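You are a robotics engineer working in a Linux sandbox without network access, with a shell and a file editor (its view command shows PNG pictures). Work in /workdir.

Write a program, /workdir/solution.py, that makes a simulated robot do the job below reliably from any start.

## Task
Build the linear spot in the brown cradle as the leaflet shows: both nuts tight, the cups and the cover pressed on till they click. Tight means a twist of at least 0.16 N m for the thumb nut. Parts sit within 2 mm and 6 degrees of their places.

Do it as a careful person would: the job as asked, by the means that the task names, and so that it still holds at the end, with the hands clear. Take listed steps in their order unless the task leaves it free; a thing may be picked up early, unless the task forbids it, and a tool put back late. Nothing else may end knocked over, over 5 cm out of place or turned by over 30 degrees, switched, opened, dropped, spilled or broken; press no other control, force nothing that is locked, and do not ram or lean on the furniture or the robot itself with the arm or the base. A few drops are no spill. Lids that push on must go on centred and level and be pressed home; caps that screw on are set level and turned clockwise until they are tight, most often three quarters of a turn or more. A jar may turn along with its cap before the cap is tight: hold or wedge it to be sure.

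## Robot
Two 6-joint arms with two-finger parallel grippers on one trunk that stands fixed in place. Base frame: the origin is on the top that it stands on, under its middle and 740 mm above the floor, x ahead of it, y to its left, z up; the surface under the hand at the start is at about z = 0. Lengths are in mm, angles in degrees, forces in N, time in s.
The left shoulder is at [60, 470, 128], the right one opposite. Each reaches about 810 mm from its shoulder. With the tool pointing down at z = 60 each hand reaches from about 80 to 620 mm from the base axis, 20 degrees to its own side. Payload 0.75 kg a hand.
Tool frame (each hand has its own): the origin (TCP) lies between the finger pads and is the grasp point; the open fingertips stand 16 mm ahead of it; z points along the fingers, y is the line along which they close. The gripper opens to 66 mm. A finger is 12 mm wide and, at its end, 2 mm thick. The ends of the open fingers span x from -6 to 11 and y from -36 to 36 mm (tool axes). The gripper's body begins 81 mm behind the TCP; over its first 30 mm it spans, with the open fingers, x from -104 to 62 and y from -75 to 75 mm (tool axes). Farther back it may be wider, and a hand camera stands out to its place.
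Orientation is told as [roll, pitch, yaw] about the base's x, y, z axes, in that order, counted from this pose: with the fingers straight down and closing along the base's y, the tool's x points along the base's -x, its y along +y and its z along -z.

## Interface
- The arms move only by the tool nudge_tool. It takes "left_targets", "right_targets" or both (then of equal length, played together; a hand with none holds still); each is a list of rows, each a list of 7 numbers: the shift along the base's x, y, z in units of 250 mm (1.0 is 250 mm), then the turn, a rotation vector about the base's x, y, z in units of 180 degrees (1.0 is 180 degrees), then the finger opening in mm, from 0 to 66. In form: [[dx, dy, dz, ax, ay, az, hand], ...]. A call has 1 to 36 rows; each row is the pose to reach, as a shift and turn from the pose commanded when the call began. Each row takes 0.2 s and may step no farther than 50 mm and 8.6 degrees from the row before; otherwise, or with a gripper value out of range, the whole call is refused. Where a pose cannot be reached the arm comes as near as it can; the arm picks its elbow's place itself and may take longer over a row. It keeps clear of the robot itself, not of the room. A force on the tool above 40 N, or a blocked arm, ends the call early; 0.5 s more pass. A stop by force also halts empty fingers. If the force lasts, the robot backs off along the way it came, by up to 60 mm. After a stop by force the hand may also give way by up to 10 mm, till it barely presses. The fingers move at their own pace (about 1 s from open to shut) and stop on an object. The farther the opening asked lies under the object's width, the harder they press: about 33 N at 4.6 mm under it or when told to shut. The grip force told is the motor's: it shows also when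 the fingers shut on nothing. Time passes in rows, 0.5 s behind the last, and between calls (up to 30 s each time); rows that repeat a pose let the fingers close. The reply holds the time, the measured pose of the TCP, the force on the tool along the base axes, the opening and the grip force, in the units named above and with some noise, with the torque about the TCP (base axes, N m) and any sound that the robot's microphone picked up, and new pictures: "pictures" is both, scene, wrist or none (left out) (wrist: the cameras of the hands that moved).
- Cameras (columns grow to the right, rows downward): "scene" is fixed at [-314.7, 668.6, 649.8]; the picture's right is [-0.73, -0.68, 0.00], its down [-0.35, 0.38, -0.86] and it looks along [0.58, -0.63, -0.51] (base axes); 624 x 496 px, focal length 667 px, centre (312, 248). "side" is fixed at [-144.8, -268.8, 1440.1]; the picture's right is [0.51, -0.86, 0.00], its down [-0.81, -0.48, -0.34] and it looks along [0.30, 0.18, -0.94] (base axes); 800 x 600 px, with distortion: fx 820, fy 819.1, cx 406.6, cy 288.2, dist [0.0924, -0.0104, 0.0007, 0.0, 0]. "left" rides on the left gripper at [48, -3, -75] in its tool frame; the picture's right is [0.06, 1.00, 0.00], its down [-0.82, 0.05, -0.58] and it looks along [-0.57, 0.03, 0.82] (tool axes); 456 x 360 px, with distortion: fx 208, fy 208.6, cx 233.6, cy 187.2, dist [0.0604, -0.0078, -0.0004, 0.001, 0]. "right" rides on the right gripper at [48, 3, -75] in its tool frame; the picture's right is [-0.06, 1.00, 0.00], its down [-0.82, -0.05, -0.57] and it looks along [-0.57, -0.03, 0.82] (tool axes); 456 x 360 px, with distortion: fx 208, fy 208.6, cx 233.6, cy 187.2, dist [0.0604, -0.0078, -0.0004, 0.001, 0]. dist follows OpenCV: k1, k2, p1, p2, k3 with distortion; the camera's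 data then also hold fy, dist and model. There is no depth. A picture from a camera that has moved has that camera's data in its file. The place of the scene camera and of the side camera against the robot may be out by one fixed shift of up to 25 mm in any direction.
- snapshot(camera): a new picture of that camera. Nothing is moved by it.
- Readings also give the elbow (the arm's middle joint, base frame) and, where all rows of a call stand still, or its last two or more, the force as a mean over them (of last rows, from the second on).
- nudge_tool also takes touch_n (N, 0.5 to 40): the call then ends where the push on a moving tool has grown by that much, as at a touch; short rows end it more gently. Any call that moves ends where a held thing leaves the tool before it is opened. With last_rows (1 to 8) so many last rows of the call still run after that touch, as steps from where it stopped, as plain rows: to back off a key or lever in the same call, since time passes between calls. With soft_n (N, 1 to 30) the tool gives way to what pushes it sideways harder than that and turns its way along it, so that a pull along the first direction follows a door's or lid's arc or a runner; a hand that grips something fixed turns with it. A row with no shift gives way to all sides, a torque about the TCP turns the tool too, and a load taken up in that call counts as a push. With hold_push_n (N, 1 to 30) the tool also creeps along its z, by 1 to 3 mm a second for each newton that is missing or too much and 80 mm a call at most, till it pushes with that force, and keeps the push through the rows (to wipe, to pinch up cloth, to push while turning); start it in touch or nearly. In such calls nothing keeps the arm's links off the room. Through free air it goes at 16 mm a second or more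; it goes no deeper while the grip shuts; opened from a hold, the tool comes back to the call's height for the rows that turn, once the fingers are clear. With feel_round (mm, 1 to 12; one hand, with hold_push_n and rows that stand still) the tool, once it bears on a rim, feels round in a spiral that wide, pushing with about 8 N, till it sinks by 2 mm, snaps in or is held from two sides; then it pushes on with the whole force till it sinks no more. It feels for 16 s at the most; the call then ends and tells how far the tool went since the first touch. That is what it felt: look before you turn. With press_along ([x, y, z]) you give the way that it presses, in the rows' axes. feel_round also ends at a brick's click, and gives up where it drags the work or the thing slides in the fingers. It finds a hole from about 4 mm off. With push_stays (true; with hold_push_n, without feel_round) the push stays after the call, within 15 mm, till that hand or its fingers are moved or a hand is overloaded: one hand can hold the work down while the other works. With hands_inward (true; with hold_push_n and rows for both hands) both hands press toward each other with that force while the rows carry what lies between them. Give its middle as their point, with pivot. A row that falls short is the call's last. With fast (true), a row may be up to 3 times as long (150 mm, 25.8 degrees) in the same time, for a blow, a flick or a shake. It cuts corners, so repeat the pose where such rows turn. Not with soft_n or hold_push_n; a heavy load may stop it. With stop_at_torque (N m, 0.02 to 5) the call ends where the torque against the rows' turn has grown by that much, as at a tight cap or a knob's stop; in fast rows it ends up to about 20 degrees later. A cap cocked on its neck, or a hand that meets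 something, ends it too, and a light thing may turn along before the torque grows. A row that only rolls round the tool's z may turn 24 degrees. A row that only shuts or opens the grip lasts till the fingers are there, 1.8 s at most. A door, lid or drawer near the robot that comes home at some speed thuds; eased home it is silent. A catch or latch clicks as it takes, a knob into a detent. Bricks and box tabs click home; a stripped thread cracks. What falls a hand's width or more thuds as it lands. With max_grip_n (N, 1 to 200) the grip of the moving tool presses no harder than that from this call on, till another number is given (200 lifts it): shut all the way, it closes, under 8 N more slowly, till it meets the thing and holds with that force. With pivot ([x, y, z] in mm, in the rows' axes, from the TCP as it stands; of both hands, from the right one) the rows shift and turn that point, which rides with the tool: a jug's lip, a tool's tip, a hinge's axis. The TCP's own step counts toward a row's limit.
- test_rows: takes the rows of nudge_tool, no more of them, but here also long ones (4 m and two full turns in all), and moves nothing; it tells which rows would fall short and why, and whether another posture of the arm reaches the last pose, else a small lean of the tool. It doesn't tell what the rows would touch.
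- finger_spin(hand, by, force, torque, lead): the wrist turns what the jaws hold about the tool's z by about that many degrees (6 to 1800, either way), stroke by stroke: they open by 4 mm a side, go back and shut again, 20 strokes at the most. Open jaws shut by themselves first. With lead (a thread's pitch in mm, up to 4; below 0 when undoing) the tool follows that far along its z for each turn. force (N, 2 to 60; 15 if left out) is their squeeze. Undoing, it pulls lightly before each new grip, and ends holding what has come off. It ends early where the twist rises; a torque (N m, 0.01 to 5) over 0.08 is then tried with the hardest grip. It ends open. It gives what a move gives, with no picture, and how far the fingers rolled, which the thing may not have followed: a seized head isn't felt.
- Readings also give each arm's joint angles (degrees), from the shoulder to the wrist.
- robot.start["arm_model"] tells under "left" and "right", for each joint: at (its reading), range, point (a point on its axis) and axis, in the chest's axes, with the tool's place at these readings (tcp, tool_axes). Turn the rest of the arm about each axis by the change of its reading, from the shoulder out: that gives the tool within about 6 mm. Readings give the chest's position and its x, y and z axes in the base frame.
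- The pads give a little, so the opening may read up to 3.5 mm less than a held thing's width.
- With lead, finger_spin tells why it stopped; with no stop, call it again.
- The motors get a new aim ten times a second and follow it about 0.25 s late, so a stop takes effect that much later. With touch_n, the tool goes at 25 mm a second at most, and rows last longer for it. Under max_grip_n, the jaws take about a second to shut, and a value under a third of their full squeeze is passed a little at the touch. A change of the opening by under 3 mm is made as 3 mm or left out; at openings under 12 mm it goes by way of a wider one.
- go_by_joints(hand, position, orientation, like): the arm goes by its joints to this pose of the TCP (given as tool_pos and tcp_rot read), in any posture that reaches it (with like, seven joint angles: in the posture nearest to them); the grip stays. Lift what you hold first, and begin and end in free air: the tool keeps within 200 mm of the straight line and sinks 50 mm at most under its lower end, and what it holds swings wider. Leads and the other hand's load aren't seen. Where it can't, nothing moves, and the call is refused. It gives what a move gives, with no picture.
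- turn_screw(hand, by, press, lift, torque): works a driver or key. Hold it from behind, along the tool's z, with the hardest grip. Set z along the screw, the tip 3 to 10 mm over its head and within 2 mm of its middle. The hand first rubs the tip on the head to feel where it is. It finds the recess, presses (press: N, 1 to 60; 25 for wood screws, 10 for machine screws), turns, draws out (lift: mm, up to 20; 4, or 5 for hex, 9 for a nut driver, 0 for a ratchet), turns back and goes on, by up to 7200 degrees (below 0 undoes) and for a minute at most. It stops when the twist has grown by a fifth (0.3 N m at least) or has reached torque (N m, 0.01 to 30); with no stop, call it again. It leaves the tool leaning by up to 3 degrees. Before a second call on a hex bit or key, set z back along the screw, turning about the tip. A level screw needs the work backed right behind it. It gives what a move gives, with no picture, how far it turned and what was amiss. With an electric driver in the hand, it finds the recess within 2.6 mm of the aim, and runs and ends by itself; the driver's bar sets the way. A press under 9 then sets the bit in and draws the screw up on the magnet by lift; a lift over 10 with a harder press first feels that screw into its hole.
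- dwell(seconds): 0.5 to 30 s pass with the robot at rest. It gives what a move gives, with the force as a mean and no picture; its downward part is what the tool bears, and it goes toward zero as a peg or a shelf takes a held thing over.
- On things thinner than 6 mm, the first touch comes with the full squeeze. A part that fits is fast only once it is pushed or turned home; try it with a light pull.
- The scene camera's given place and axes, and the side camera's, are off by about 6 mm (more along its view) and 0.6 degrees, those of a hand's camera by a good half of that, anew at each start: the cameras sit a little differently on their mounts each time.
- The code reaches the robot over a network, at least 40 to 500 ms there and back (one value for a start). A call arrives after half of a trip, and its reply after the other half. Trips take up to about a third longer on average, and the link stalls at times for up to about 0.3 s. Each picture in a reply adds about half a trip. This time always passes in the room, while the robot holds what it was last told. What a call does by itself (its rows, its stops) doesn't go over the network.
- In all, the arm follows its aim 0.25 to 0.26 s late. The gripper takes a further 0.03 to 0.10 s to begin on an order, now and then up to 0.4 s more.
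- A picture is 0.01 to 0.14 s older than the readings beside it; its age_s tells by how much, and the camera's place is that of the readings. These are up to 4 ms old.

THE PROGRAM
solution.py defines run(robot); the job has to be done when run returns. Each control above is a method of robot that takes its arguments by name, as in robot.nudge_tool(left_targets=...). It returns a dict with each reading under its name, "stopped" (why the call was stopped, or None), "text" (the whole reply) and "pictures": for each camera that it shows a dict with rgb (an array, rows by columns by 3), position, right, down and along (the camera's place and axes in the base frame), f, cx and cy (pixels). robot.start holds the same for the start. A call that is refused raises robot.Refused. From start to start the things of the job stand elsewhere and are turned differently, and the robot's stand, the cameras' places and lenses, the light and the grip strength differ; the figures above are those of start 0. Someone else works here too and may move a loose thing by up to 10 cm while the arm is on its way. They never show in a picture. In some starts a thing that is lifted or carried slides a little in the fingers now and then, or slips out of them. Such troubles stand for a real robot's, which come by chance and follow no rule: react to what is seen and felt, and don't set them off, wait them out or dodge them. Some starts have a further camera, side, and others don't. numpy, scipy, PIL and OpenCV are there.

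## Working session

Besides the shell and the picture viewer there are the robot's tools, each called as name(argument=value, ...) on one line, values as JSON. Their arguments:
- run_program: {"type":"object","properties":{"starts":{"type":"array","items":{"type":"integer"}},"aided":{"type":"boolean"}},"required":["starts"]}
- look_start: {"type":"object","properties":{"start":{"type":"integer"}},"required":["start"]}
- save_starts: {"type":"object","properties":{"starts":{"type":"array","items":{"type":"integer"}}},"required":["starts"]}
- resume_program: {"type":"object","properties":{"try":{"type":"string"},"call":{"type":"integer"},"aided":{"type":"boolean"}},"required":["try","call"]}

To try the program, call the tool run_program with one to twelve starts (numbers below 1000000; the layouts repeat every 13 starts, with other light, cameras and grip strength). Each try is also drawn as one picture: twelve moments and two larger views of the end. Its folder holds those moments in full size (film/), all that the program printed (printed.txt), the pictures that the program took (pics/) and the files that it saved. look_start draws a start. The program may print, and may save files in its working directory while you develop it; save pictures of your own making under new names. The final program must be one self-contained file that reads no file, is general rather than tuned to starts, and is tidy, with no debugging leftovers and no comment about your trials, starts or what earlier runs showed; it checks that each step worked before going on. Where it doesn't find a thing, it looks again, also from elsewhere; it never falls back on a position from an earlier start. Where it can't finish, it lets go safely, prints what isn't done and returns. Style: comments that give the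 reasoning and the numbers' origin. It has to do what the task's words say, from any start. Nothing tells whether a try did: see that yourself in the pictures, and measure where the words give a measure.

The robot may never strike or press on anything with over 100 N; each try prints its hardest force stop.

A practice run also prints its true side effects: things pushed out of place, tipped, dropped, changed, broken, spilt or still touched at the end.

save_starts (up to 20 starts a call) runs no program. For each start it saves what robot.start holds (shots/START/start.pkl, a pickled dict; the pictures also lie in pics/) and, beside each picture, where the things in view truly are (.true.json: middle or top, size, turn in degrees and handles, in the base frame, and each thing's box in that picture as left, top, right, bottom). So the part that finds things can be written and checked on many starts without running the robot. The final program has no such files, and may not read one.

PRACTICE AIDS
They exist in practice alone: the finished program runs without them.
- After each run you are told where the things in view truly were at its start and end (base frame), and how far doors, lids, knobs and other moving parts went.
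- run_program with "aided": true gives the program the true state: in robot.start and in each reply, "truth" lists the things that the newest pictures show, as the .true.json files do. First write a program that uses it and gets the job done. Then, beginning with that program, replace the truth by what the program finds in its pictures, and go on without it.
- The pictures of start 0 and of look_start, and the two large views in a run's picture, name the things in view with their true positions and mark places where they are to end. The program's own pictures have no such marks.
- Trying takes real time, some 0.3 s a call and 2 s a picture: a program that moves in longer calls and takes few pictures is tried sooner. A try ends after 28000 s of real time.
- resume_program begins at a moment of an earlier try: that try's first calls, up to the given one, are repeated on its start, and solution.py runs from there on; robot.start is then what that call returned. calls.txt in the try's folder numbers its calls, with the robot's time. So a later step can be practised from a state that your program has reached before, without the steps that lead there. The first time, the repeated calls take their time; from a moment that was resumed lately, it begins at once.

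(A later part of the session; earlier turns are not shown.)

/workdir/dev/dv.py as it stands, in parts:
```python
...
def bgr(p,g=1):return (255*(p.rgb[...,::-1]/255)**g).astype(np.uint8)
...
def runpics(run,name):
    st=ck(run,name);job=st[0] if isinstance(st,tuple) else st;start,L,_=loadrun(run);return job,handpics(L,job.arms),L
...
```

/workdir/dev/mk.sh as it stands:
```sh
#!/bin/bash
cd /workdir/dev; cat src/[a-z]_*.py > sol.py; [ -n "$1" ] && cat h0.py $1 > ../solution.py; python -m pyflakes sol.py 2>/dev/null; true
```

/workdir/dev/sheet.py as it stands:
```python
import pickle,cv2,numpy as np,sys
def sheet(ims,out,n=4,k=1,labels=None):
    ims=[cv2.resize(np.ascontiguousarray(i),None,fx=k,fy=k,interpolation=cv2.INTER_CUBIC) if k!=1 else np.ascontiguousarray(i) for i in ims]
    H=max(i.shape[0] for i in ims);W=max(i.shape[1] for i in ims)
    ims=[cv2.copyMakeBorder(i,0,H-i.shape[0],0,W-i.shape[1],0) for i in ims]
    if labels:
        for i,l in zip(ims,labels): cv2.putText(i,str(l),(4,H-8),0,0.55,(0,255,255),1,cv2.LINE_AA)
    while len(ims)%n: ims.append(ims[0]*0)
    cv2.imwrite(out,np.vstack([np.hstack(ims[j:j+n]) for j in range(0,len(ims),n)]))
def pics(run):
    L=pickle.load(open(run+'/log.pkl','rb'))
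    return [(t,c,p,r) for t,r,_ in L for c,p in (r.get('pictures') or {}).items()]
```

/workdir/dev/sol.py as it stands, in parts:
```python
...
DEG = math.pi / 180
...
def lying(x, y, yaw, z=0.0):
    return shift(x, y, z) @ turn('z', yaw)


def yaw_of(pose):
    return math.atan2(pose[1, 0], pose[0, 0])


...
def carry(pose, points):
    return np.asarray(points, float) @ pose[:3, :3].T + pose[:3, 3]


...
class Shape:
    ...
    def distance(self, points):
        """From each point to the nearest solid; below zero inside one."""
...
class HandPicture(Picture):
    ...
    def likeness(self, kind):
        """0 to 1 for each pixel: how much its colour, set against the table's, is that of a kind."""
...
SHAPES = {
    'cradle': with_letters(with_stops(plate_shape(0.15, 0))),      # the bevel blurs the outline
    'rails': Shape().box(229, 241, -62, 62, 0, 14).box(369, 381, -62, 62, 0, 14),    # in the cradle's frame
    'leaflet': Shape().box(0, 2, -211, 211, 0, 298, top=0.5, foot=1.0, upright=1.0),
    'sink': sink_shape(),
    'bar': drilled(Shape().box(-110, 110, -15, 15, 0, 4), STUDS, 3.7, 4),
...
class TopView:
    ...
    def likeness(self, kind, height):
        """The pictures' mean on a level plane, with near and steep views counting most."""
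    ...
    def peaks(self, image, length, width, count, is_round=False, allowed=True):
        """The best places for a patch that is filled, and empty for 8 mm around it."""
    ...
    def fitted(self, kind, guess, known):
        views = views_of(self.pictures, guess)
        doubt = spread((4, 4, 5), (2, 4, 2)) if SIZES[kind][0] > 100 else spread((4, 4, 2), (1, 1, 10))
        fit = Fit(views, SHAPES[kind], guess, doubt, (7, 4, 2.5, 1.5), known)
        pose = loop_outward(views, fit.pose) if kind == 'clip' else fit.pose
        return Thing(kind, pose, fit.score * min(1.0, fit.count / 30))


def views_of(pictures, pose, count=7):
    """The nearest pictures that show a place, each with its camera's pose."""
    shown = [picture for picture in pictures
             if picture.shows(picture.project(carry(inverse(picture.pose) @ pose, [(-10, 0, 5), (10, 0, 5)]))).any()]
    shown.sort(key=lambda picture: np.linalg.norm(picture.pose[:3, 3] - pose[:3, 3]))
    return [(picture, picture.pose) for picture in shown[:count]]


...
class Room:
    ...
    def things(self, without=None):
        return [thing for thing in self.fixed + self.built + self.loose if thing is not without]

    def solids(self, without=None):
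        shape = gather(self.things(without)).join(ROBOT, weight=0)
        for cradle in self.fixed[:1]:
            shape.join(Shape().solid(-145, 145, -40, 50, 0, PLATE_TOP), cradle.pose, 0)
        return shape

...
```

```bash
cd /workdir/dev; grep "^STRIP\|TROUBLE" ../runs/039_start15/out.txt; grep -h stock ../runs/040_start27/out.txt | cut -c1-400; sed -n 76,89p ../runs/040_start27/out.txt | cut -c1-120; cat > t21.py <<'E'
from dv import *
job,V,L=runpics('040_start27','98');V=[v for v in V if v.call<=98]
for t in job.room.things():t.shape=SHAPES[t.kind]
top=TopView(V);job.room.loose=[t for t in job.room.loose if t.kind in('strip','bar','cover')];known=job.room.solids()
im=top.likeness('carrier',8)
for colour,pose in top.peaks(im,220,32,9):
    t=top.fitted('carrier',pose,known);print(round(colour,2),pose[:2,3],round(yaw_of(pose)/DEG),'dist',known.distance(carry(pose,(0,0,4.8))).round(1),t.score.round(2),t.pose[:3,3])
ps=[p for p,_ in views_of(V,lying(607,379,0),3)]
sheet([cv2.cvtColor((im[::-1,::-1]*255).astype(np.uint8),8)]+[bgr(p) for p in ps]+[bgr(v) for v in runpics('040_start27','98')[1] if v.call in(233,234)],'v/a.png',3,1)
E
python t21.py
```

```text
STRIP 179 430 left True 14.4 [528.18 172.03   0.47] [378.84 -62.    44.  ] tilt 29 3.5
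TROUBLE 195 the fingers did not close on the strip
STRIP 203 487 left True 11.7 [524.95 171.88   0.41] [378.84 -62.    44.  ] tilt 29 3.5
stock [('strip', 0.98, 420, 348, 15), ('bar', 0.92, 356, 328, 15), ('cover', 0.88, 490, -420, 0), ('carrier', 0.87, 589, -91, 7), ('sink', 0.79, 282, 319, 0), ('nut', 0.98, 428, 197, 0), ('nut', 0.97, 520, 259, 0), ('clip', 0.97, 406, -200, 0), ('clip', 0.9, 313, -383, 0), ('cup', 0.97, 515, -149, 0), ('cup', 0.97, 174, -370, 1), ('cup', 0.96, 419, -121, 0), ('cup', 0.96, 266, -173, 0), ('cup', 0.
    aligned ['sink'] [-0.17 -0.11 -0.   -0.   -0.    0.05] 0.88 250
    aligned ['cradle'] [-0.   -0.11  0.18 -0.01  0.02  0.01] 0.97 56
    aligned ['sink'] [0. 0. 0. 0. 0. 0.] 0.0 0
  measured [ 0.07 -0.01  0.02  0.13 -0.04  0.05] 0.93 off [0.32 0.46 5.58 0.51 0.1  0.05]
  settled 216 [-0.06 -0.16 -0.06]
  lowered to 59.0 220 [-0.46 -0.99 -4.99 -0.21  1.06 -0.11] [-1.5, 1.8, -1.5]
  lowered to 43.0 228 [ 1.03  0.54  2.01 -0.6   1.64 -0.1 ] [1.5, -2.2, 2.9]
    aligned ['cradle'] [-0.23  0.18  0.08 -0.    0.01  0.  ] 0.99 64
    aligned ['sink'] [-0.78 -0.11 -0.01 -0.   -0.    0.22] 0.86 128
    aligned ['cradle'] [-0.12 -0.03  0.05 -0.    0.02  0.01] 0.99 83
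    aligned ['sink'] [ 0.1   0.1   0.   -0.   -0.   -0.05] 0.86 53
  seat strip [ 0.61 -0.77  1.73  0.21  0.73  0.07] 0.84 71
   real 697 cpu 57
TROUBLE 234 the strip is not seated
0.42 [590. -88.] 93 dist 12.3 0.66 [594.99 -89.38  -0.45]
0.38 [ 592. -108.] 93 dist 12.8 0.71 [594.71 -90.15   0.39]
0.38 [590. -68.] 96 dist 13.5 0.58 [590.7  -64.88   2.57]
0.36 [588. -48.] 96 dist 13.0 0.73 [586.48 -45.84  -1.25]
0.35 [586. -28.] 96 dist 12.5 0.68 [584.65 -22.34   0.51]
0.34 [ 592. -128.] 93 dist 11.5 0.27 [ 593.41 -122.46    4.42]
0.34 [584.  -8.] 96 dist 12.0 0.65 [581.29  -9.68   0.17]
0.34 [582.  24.] 93 dist 12.2 0.72 [581.44  23.12  -0.23]
0.32 [ 688. -170.] 9 dist 91.6 0.47 [ 678.6  -177.39   -0.96]
```

View /workdir/dev/v/a.png

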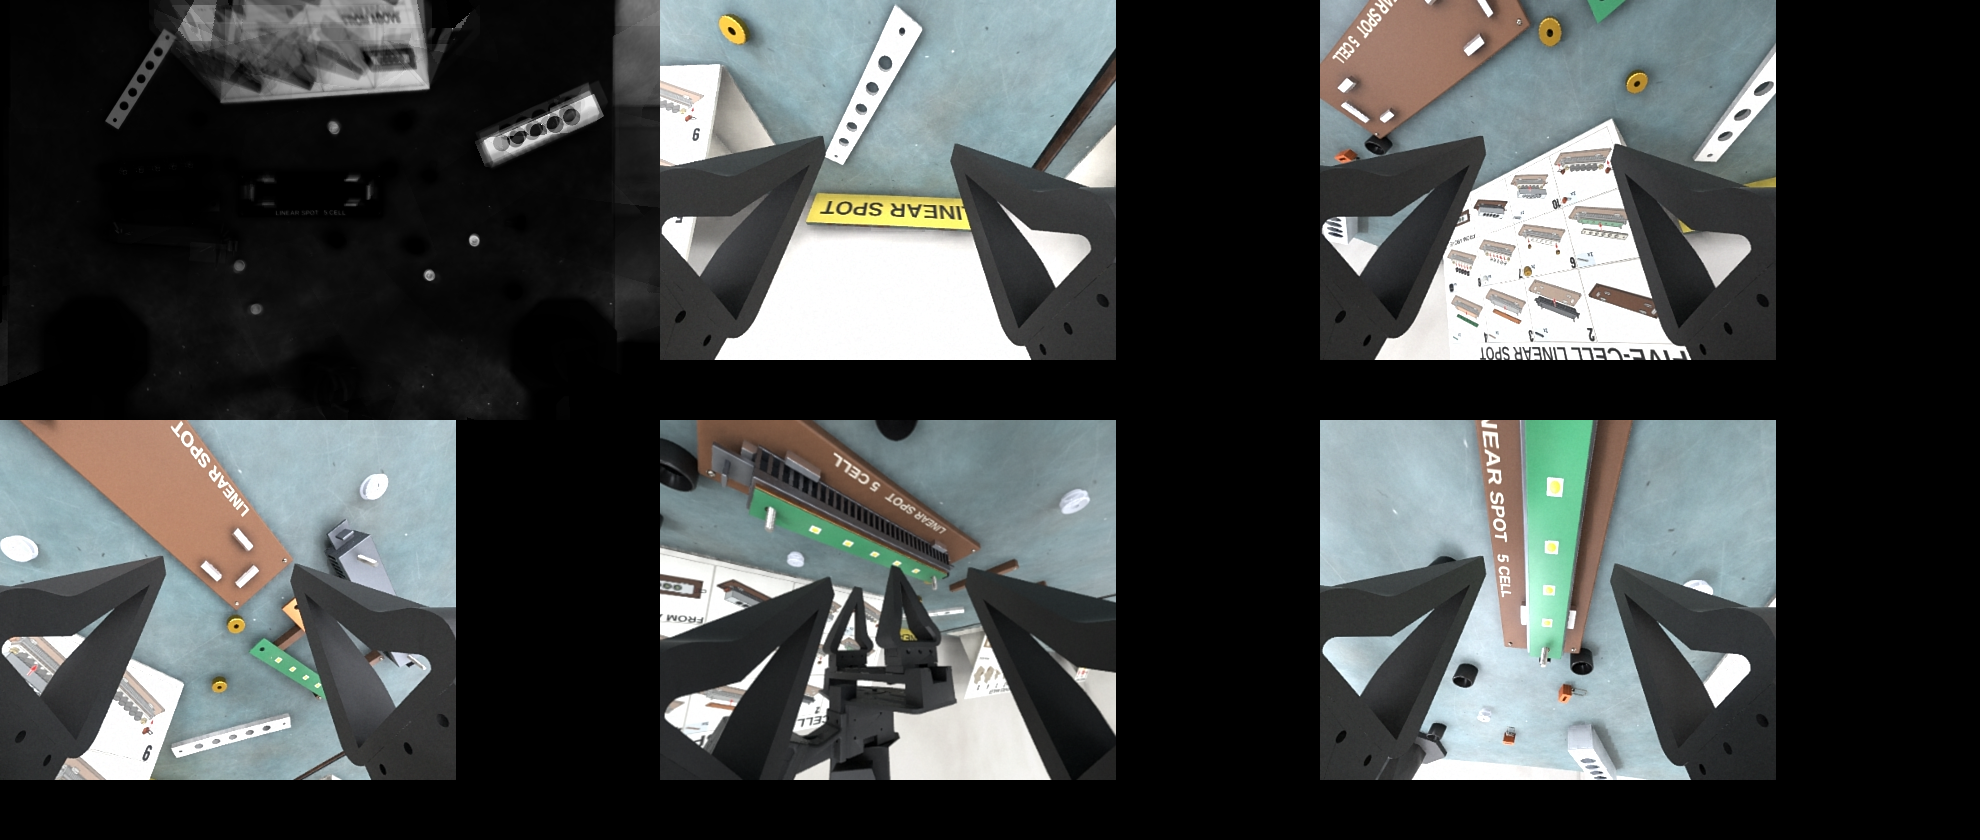

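```bash
cd /workdir/dev; ls; wc -l src/*; cat mk.sh; cat h0.py; cat y1.py; cat ed.py
```

```text
__pycache__
ba.pkl
ba.py
cal0.pkl
cal1.pkl
cal1.py
cal12.pkl
cal2.pkl
cal2.py
cam.py
cr.pkl
dv.py
e1.py
e2.py
e3.py
e4.py
e5.py
e6.py
e7.py
ed.py
fitcradle.py
fitfinger.py
h0.py
inv0.pkl
inv1.pkl
inv10.pkl
inv11.pkl
inv2.pkl
inv3.pkl
inv4.pkl
inv5.pkl
inv6.pkl
inv7.pkl
inv8.pkl
inv9.pkl
last.py
lens29.pkl
lens30.pkl
lens31.pkl
lens32.pkl
lens33.pkl
lens34.pkl
lens35.pkl
lens36.pkl
lens37.pkl
lens38.pkl
lib0.py
lv.py
mk.sh
o0.txt
o5.txt
old
plot.py
rec.py
round.pkl
seat.pkl
sheet.py
sinksets.pkl
sol.py
src
t.py
t10.py
t11.py
t12.py
t13.py
t14.py
t15.py
t16.py
t17.py
t18.py
t19.py
t2.py
t20.py
t21.py
t3.py
t4.py
t5.py
t6.py
t7.py
t8.py
t9.py
t_top.py
tcal.py
true.pkl
tv.py
v
x1.py
x2.py
x3.py
x4.py
x5.py
x6.py
x7.py
x8.py
x9.py
xl.py
y1.py
y2.py
    87 src/a_geom.py
   317 src/b_vision.py
   151 src/c_arm.py
   119 src/d_parts.py
    71 src/e_calib.py
   287 src/f_motion.py
   125 src/g_find.py
   189 src/h_plan.py
   538 src/i_job.py
  1884 total
#!/bin/bash
cd /workdir/dev; cat src/[a-z]_*.py > sol.py; [ -n "$1" ] && cat h0.py $1 > ../solution.py; python -m pyflakes sol.py 2>/dev/null; true
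import sys; sys.path.insert(0,'/workdir/dev')
import importlib, shutil, os, time
shutil.copy('/workdir/dev/sol.py','sol.py');sys.path.insert(0,os.getcwd())
from sol import *
from rec import *
real=sys.stdout;sys.stdout = open('out.txt', 'w', buffering=1)
def drive(R,job,fresh,last='cover',limit=3):
  advance=Job.advance;t0=time.time();fails={}
  class Enough(Exception):pass
  def adv(self,kind):
    R.tag=kind;R.keep(str(R.n),job)
    try:advance(self,kind)
    except Trouble:
      fails[kind]=fails.get(kind,0)+1
      if fails[kind]>limit:print(traceback.format_exc());raise Enough()
      raise
    finally:print('   real',round(time.time()-t0),'cpu',round(time.process_time()))
  Job.advance=adv
  try:
    if fresh:job.survey()
    else:
      for t in job.room.things():t.shape=SHAPES[t.kind]
    for kind in STEPS:
      if job.goals(kind):job.finish(kind)
      if kind==last:break
    R.keep('end',job)
    for arm in job.arms:job.park(arm)
  except Exception: print(traceback.format_exc())
  finally:
    R.save();print('built',len(job.room.built),'troubles',fails,'t',round(job.link.reply['t']),'real',round(time.time()-t0),file=real)
def run(robot):
  R=Rec(robot);job=Job(R);drive(R,job,True)
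def sub(f,a,b):
    s=open('/workdir/dev/src/'+f).read();assert s.count(a)==1,(f,a,s.count(a));open('/workdir/dev/src/'+f,'w').write(s.replace(a,b))
```

```bash
cd /workdir/dev; cat src/a_geom.py src/b_vision.py
```

```text
import collections
import copy
import itertools
import math

import cv2
import numpy as np
from scipy.optimize import linear_sum_assignment
from scipy.spatial.transform import Rotation

# --------------------------------------------------------------------------------------
# Rigid poses: 4 x 4 matrices in mm. A twist is (shift in mm, rotation vector in radians).
# --------------------------------------------------------------------------------------
DEG = math.pi / 180
UP = np.array([0.0, 0.0, 1.0])


def unit(v):
    v = np.asarray(v, float)
    return v / np.maximum(np.linalg.norm(v, axis=-1, keepdims=True), 1e-12)


def wrap(angle, period=2 * math.pi):
    return (angle + period / 2) % period - period / 2


def shift(x, y=0.0, z=0.0):
    pose = np.eye(4)
    pose[:3, 3] = x if np.ndim(x) else (x, y, z)
    return pose


def turn(axis, angle):
    i, j = {'x': (1, 2), 'y': (2, 0), 'z': (0, 1)}[axis]
    pose = np.eye(4)
    pose[i, i] = pose[j, j] = math.cos(angle)
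    pose[j, i] = math.sin(angle)
    pose[i, j] = -pose[j, i]
    return pose


def lying(x, y, yaw, z=0.0):
    return shift(x, y, z) @ turn('z', yaw)


def yaw_of(pose):
    return math.atan2(pose[1, 0], pose[0, 0])


def inverse(pose):
    out = np.eye(4)
    out[:3, :3] = pose[:3, :3].T
    out[:3, 3] = -out[:3, :3] @ pose[:3, 3]
    return out


def carry(pose, points):
    return np.asarray(points, float) @ pose[:3, :3].T + pose[:3, 3]


def from_twist(twist):
    pose = shift(twist[:3])
    pose[:3, :3] = cv2.Rodrigues(np.array(twist[3:], float))[0]
    return pose


def to_twist(pose):
    return np.r_[pose[:3, 3], Rotation.from_matrix(pose[:3, :3]).as_rotvec()]


def difference(a, b):
    """The shift of the origin and the turn, in the outer axes, that take pose b to pose a."""
    return np.r_[a[:3, 3] - b[:3, 3], to_twist(a @ inverse(b))[3:]]


def adjoint(pose):
    """Turns a twist in the pose's own axes into the same motion in the outer axes."""
    rot = pose[:3, :3]
    out = np.kron(np.eye(2), rot)
    out[:3, 3:] = np.cross(pose[:3, 3], rot.T).T
    return out


def spread(mm, degrees):
    """Covariance of a pose from its standard errors, one for all axes or one for each."""
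    return np.diag(np.r_[np.broadcast_to(mm, 3), np.broadcast_to(degrees, 3) * DEG] ** 2)


# --------------------------------------------------------------------------------------
# Shapes: the edges that a part shows and the solids with which it hides others.
# --------------------------------------------------------------------------------------
class Shape:
    """Each edge sample holds its point, its tangent, the two faces that meet there (as vectors
    across them), the radius by which the edge is rounded, and a weight."""

    def __init__(self):
        self.edges = np.zeros((0, 14))
        self.walls = []                     # upright cylinders: x, y, z0, z1, radius, weight
        self.solids = []                    # pose, half sizes, is it round
        self.is_clear = False               # does it show by its tint only?

    def _add(self, points, tangents, face_a, face_b, radius, weight):
        ones = np.ones((len(points), 1))
        rows = np.hstack([points, ones * tangents, ones * face_a, ones * face_b,
                          ones * radius, ones * weight])
        self.edges = np.vstack([self.edges, rows])
        return self

    def line(self, a, b, face_a, face_b, radius=0.0, weight=1.0):
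        a, b = np.array(a, float), np.array(b, float)
        length = np.linalg.norm(b - a)
        # Corners blur, so the samples keep off them; long edges need fewer per mm.
        count = max(1, int(1.9 * length ** 0.62 - 1.3))
        margin = min(0.35, 1.3 / length)
        at = margin + (1 - 2 * margin) * (np.arange(count)[:, None] + 0.5) / count
        return self._add(a + at * (b - a), (b - a) / length, face_a, face_b, radius, weight)

    def ring(self, centre, radius, flat, wall, rounded=0.0, weight=1.0):
        """A level circle. Its flat face runs `flat` mm outward, its wall `wall` mm upward."""
        count = int(10.3 + 2.1 * radius)
        angle = (np.arange(count) + 0.5) * 2 * math.pi / count
        out = np.c_[np.cos(angle), np.sin(angle), np.zeros(count)]
        points = centre + out * (radius + np.sign(flat) * rounded) + UP * np.sign(wall) * rounded
        return self._add(points, np.cross(UP, out), out * flat, UP * wall, rounded, weight)

    def outline_of(self, x0, x1, y0, y1, z, flat, wall, rounded=0.0, weight=1.0):
        """A level rectangle, with faces as for a ring."""
        grow = np.sign(flat) * rounded
        z = z + np.sign(wall) * rounded
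        corners = np.array([[x0 - grow, y0 - grow, z], [x1 + grow, y0 - grow, z],
                            [x1 + grow, y1 + grow, z], [x0 - grow, y1 + grow, z]])
        for a, b in zip(corners, np.roll(corners, -1, 0)):
            self.line(a, b, np.cross(unit(b - a), UP) * flat, UP * wall, rounded, weight)
        return self

    def solid(self, x0, x1, y0, y1, z0, z1, is_round=False):
        low, high = np.array([x0, y0, z0], float), np.array([x1, y1, z1], float)
        self.solids.append((shift((low + high) / 2), (high - low) / 2, is_round))
        return self

    def box(self, x0, x1, y0, y1, z0, z1, rounded=0.0, top=1.0, foot=0.5, upright=0.5):
        width, height = min(x1 - x0, y1 - y0), z1 - z0
        self.outline_of(x0, x1, y0, y1, z1, -width, -height, rounded, top)
        if foot:
            self.outline_of(x0, x1, y0, y1, z0, -width, height, rounded, foot)
        if upright and height > 5:
            for x, dx in ((x0 + rounded, x1 - x0), (x1 - rounded, x0 - x1)):
                for y, dy in ((y0 + rounded, y1 - y0), (y1 - rounded, y0 - y1)):
                    self.line((x, y, z0), (x, y, z1), (dx, 0, 0), (0, dy, 0), rounded, upright)
        r = rounded
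        return self.solid(x0 + r, x1 - r, y0 + r, y1 - r, z0 + r, z1 - r)

    def post(self, x, y, radius, z0, z1, rounded=0.0, top=1.0, foot=0.5, wall=1.0):
        if top:
            self.ring((x, y, z1), radius, -radius, z0 - z1, rounded, top)
        if foot:
            self.ring((x, y, z0), radius, -radius, z1 - z0, rounded, foot)
        if wall:
            self.walls.append((x, y, z0, z1, radius, wall))
        r = radius - rounded
        return self.solid(x - r, x + r, y - r, y + r, z0 + rounded, z1 - rounded, True)

    def join(self, other, pose=np.eye(4), weight=1.0):
        """Adds another upright shape; with no weight it only hides things."""
        if weight:
            rows = other.edges.copy()
            rows[:, :12] = (rows[:, :12].reshape(-1, 3) @ pose[:3, :3].T).reshape(-1, 12)
            rows[:, :3] += pose[:3, 3]
            rows[:, 13] *= weight
            self.edges = np.vstack([self.edges, rows])
            for x, y, z0, z1, radius, wall in other.walls:
                x, y, z = carry(pose, (x, y, z0))
                self.walls.append((x, y, z, z + z1 - z0, radius, wall * weight))
        self.solids += [(pose @ at, half, is_round) for at, half, is_round in other.solids]
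        return self

    def distance(self, points):
        """From each point to the nearest solid; below zero inside one."""
        nearest = np.full(points.shape[:-1], np.inf)
        for pose, half, is_round in self.solids:
            out = np.abs((points - pose[:3, 3]) @ pose[:3, :3])
            if is_round:
                out[..., 0] = np.hypot(out[..., 0], out[..., 1])
                out[..., 1] = -np.inf
            out -= half
            gap = np.sqrt((np.maximum(out, 0) ** 2).sum(-1)) + np.minimum(out.max(-1), 0)
            nearest = np.minimum(nearest, gap)
        return nearest

    def hides(self, points, eye, grow=-0.15):
        """Which points lie behind a solid, with the solids grown by so many mm."""
        hidden = np.zeros(len(points), bool)
        for pose, half, is_round in self.solids:
            start = (points - pose[:3, 3]) @ pose[:3, :3]
            way = (eye - points) @ pose[:3, :3] + 1e-9
            half = np.maximum(half + grow, 0.01)
            near, far = (-half - start) / way, (half - start) / way
            enter, leave = np.minimum(near, far).max(1), np.maximum(near, far).min(1)
            if is_round:
                a = (way[:, :2] ** 2).sum(1)
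                b = (way[:, :2] * start[:, :2]).sum(1)
                root = b * b - a * ((start[:, :2] ** 2).sum(1) - half[0] ** 2)
                root = np.sqrt(np.maximum(root, 0))
                enter, leave = np.maximum(enter, (-b - root) / a), np.minimum(leave, (root - b) / a)
            hidden |= np.maximum(enter, 0) < np.minimum(leave, 1)
        return hidden

    def facing(self, eye):
        """The edge samples for one eye: points, tangents, the way across them, how far the two
        faces run that way, and weights. Rounded edges show only where they are the outline."""
        rows = [self.edges]
        for x, y, z0, z1, radius, weight in self.walls:
            toward = math.atan2(eye[1] - y, eye[0] - x)
            graze = math.acos(min(1.0, radius / max(math.hypot(eye[0] - x, eye[1] - y), 1e-6)))
            count = max(1, int((z1 - z0) / 2.3))
            for angle in (toward + graze, toward - graze):
                out = np.array([math.cos(angle), math.sin(angle), 0.0]) * radius
                wall = np.tile(np.r_[out + (x, y, 0), UP, -out, -out, 0.0, weight], (count, 1))
                wall[:, 2] = z0 + (z1 - z0) * (np.arange(count) + 0.5) / count
                rows.append(wall)
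        rows = np.vstack(rows)
        points, tangents, radius = rows[:, :3], rows[:, 3:6], rows[:, 12]
        across = np.cross(tangents, unit(eye - points))
        weights = rows[:, 13] * (np.linalg.norm(across, axis=1) > 0.25)
        across = unit(across)
        across *= np.where((across * rows[:, 6:9]).sum(1) < 0, -1.0, 1.0)[:, None]
        runs = np.c_[(across * rows[:, 6:9]).sum(1), (across * rows[:, 9:12]).sum(1)]
        crease = runs[:, 1] < 0
        points = points - across * (radius * ~crease)[:, None]
        return points, tangents, across, runs, weights * ~(crease & (radius > 0))


# --------------------------------------------------------------------------------------
# Pictures and the fitting of shapes to them.
# --------------------------------------------------------------------------------------
def disc(radius):
    return cv2.getStructuringElement(cv2.MORPH_ELLIPSE, (2 * radius + 1,) * 2)


GAIN, BLUR = 4, 0.8


class Picture:
    def __init__(self, data):
        self.rgb = np.asarray(data['rgb'], np.float32)
        self.height, self.width = self.rgb.shape[:2]
        self.focal = np.array([data['f'], data.get('fy', data['f'])], float)
        self.centre = np.array([data['cx'], data['cy']], float) - 0.5       # to array indices
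        self.dist = np.array(data.get('dist', np.zeros(5)), float)
        self.told = shift(np.array(data['position'], float))
        axes = np.array([data['right'], data['down'], data['along']], float).T
        self.told[:3, :3] = Rotation.from_matrix(axes).as_matrix()
        self.pose = self.told
        self.clear = np.ones((self.height, self.width), bool)

    def project(self, points):
        """Pixels of points in the camera's axes, by OpenCV's lens model."""
        flat = points[..., :2] / np.maximum(points[..., 2:], 1e-3)
        x, y = flat[..., 0], flat[..., 1]
        r2 = np.minimum(x * x + y * y, 3.5)         # the polynomial folds back beyond the corners
        k1, k2, p1, p2, k3 = self.dist
        radial = 1 + r2 * (k1 + r2 * (k2 + r2 * k3))
        bent = np.stack([x * radial + 2 * p1 * x * y + p2 * (r2 + 2 * x * x),
                         y * radial + 2 * p2 * x * y + p1 * (r2 + 2 * y * y)], -1)
        return np.where(points[..., 2:] > 5, np.clip(bent * self.focal + self.centre, -1e4, 1e4), -1e4)

    def shows(self, pixels, border=3):
        x, y = np.round(pixels[..., 0]).astype(int), np.round(pixels[..., 1]).astype(int)
        inside = (x >= border) & (y >= border) & (x < self.width - border) & (y < self.height - border)
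        return inside & self.clear[np.where(inside, y, 0), np.where(inside, x, 0)]

    def mask(self, points, margin):
        """Marks the hull of some points (in the camera's axes) as not to be used."""
        pixels = np.round(self.project(points[points[:, 2] > 5.1])).astype(np.int32)
        if len(pixels):
            covered = np.zeros((self.height, self.width), np.uint8)
            cv2.fillConvexPoly(covered, cv2.convexHull(pixels), 1)
            self.clear &= cv2.dilate(covered, disc(margin)) == 0

    def tinted(self):
        """A clear lens is as bright as the white carrier, but 7 % bluer: that as a fourth colour."""
        return np.dstack([self.rgb, cv2.GaussianBlur(self.rgb @ np.float32((-GAIN, -GAIN, 2 * GAIN)), (0, 0), BLUR)])

    def sample(self, pixels, image=None):
        image = self.rgb if image is None else image
        return cv2.remap(image, pixels.astype(np.float32), None, cv2.INTER_CUBIC,
                         borderMode=cv2.BORDER_REPLICATE)


class Marks:
    """The edge samples of a shape that a picture should show, and the edges found near them."""
    STEP = 0.5
    PIXEL_ERROR = 0.5       # per sample; neighbours err together, so above the bare noise

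    def __init__(self, picture, seen, shape, cover=None):
        self.picture, self.image = picture, picture.tinted() if shape.is_clear else picture.rgb
        eye = inverse(seen)[:3, 3]
        points, tangents, across, runs, weights = shape.facing(eye)
        pixels = picture.project(carry(seen, points))
        index = np.nonzero((weights > 0) & picture.shows(pixels))[0]
        hidden = shape.hides(points[index], eye)
        if cover is not None:
            hidden |= cover.hides(points[index], eye, 1.5)
        index = index[~hidden]
        points, pixels, runs = points[index], pixels[index], runs[index]
        along = unit(picture.project(carry(seen, points + 0.1 * tangents[index])) - pixels)
        normals = np.c_[-along[:, 1], along[:, 0]]
        gain = ((picture.project(carry(seen, points + 0.1 * across[index])) - pixels) * normals).sum(1) / 0.1
        normals *= np.where(gain < 0, -1.0, 1.0)[:, None]
        # A face seen nearly edge-on merges with its neighbour's edge: creases beside it are
        # dropped and outlines count for less.
        narrow = np.abs(runs * gain[:, None]).min(1) < 2.0
        weights = weights[index] * np.where(narrow, 0.4 * (runs[:, 1] >= 0), 1.0)
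        keep = weights > 0
        self.index, self.points, self.pixels = index[keep], points[keep], pixels[keep]
        self.normals, self.weights = normals[keep], weights[keep]
        # Blur and bevels make a whole shape look a little larger or smaller, which would else be
        # taken for distance. The swell counts in standard errors: 0.15 pixels and 0.15 mm.
        self.swell, self.swelling = 0.0, (0.15 + 0.15 * np.abs(gain[keep])) * (runs[keep, 1] >= 0)

    def search(self, reach):
        """Finds the colour steps within so many pixels across each sample."""
        offsets = np.arange(-reach - 1, reach + 1.01, self.STEP)
        along = np.c_[self.normals[:, 1], -self.normals[:, 0]][:, None]
        line = self.pixels[:, None] + offsets[None, :, None] * self.normals[:, None]
        profile = sum(self.picture.sample(line + k * along, self.image) for k in (-0.8, 0, 0.8)) / 3
        # Steps count against the local brightness, so that dark parts weigh like bright ones.
        step = np.linalg.norm(profile[:, 2:] - profile[:, :-2], axis=2)
        strength = step / (profile[:, 1:-1, :3].mean(2) + 40)
        before, here, after = step[:, :-2], step[:, 1:-1], step[:, 2:]
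        peak = (here > before) & (here >= after) & self.picture.shows(line[:, 2:-2], 2)
        self.offsets = offsets[2:-2] + self.STEP * 0.5 * (before - after) / np.minimum(before - 2 * here + after, -1e-6)
        strength = strength[:, 1:-1] * peak
        self.strength = strength * (strength > 0.06)

    def match(self, seen, scale):
        """Residuals to the likeliest step of each sample, and how far to trust them."""
        moved = ((self.picture.project(carry(seen, self.points)) - self.pixels) * self.normals).sum(1)
        gaps = self.offsets - (moved + self.swell * self.swelling)[:, None]
        merit = self.strength / (self.strength + 0.25) * np.exp(-0.5 * (gaps / (1.5 * scale + 0.5)) ** 2)
        rows, best = np.arange(len(gaps)), merit.argmax(1)
        gap, strength = gaps[rows, best], self.strength[rows, best]
        trust = strength ** 2 / (strength ** 2 + 0.15 ** 2) / (1 + (gap / scale) ** 2) ** 2
        return np.where(strength > 0, gap, 0.0), np.where(strength > 0, trust, 0.0)

    def evidence(self, seen, scale):
        """Normal equations for the shape's twist, and the weight of the samples that fit."""
        gap, trust = self.match(seen, scale)
        slopes = np.c_[self.slopes(seen), self.swelling]
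        weighted = slopes.T * (trust * self.weights / self.PIXEL_ERROR ** 2)
        info, push = weighted @ slopes, weighted @ gap
        info[6, 6] += 1
        push[6] -= self.swell
        self.swell = np.clip(self.swell + push[6] / info[6, 6], -2.5, 2.5)
        share = info[:6, 6] / info[6, 6]
        return (info[:6, :6] - np.outer(share, info[6, :6]), push[:6] - share * push[6],
                self.weights @ ((np.abs(gap) < 0.9) & (trust > 0.03)))

    def slopes(self, seen):
        """Pixels across the edge for each unit of the shape's own twist."""
        local = carry(seen, self.points)
        pull = self.normals * self.picture.focal / local[:, 2:]
        pull = np.c_[pull, -(pull * local[:, :2]).sum(1) / local[:, 2]] @ seen[:3, :3]
        return np.c_[pull, np.cross(self.points, pull)]


class Fit:
    """Fits a shape's pose to pictures. `views` are pairs of a picture and its camera's pose in
    the frame of `guess`; `doubt` is the guess's covariance; `cover` (in that frame) hides."""

    def __init__(self, views, shape, guess, doubt, reaches=(5, 2.5, 1.5), cover=None):
        prior = np.linalg.inv(doubt)
        self.pose, self.info = guess, np.zeros((6, 6))
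        self.count = self.score = 0.0
        for reach in reaches:
            hide = None if cover is None else Shape().join(cover, inverse(self.pose), 0)
            marks = [(Marks(picture, inverse(camera) @ self.pose, shape, hide), inverse(camera))
                     for picture, camera in views]
            marks = [(mark, eye) for mark, eye in marks if len(mark.points)]
            if not marks:
                break
            for mark, _ in marks:
                mark.search(reach + 1)
            for scale in np.geomspace(reach * 0.7, max(0.6, reach * 0.3), 5):
                self.info, push, found = map(sum, zip(*(mark.evidence(eye @ self.pose, scale)
                                                        for mark, eye in marks)))
                push -= prior @ to_twist(inverse(guess) @ self.pose)
                self.pose = self.pose @ from_twist(np.linalg.solve(self.info + prior, push))
            self.count = sum(mark.weights.sum() for mark, _ in marks)
            self.score = found / self.count
        self.doubt = np.linalg.inv(self.info + prior)


def best_fit(views, shape, guesses, doubt, cover=None):
    """The fit from the first guess if it is good, else the best from all of them."""
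    best = None
    for guess in guesses:
        fit = Fit(views, shape, guess, doubt, (5, 2.5, 1.5), cover)
        fit.score *= min(1.0, fit.count / 15)
        if best is None or fit.score > best.score + 0.04:
            best = fit
        if best.score > 0.85:
            break
    return best
```

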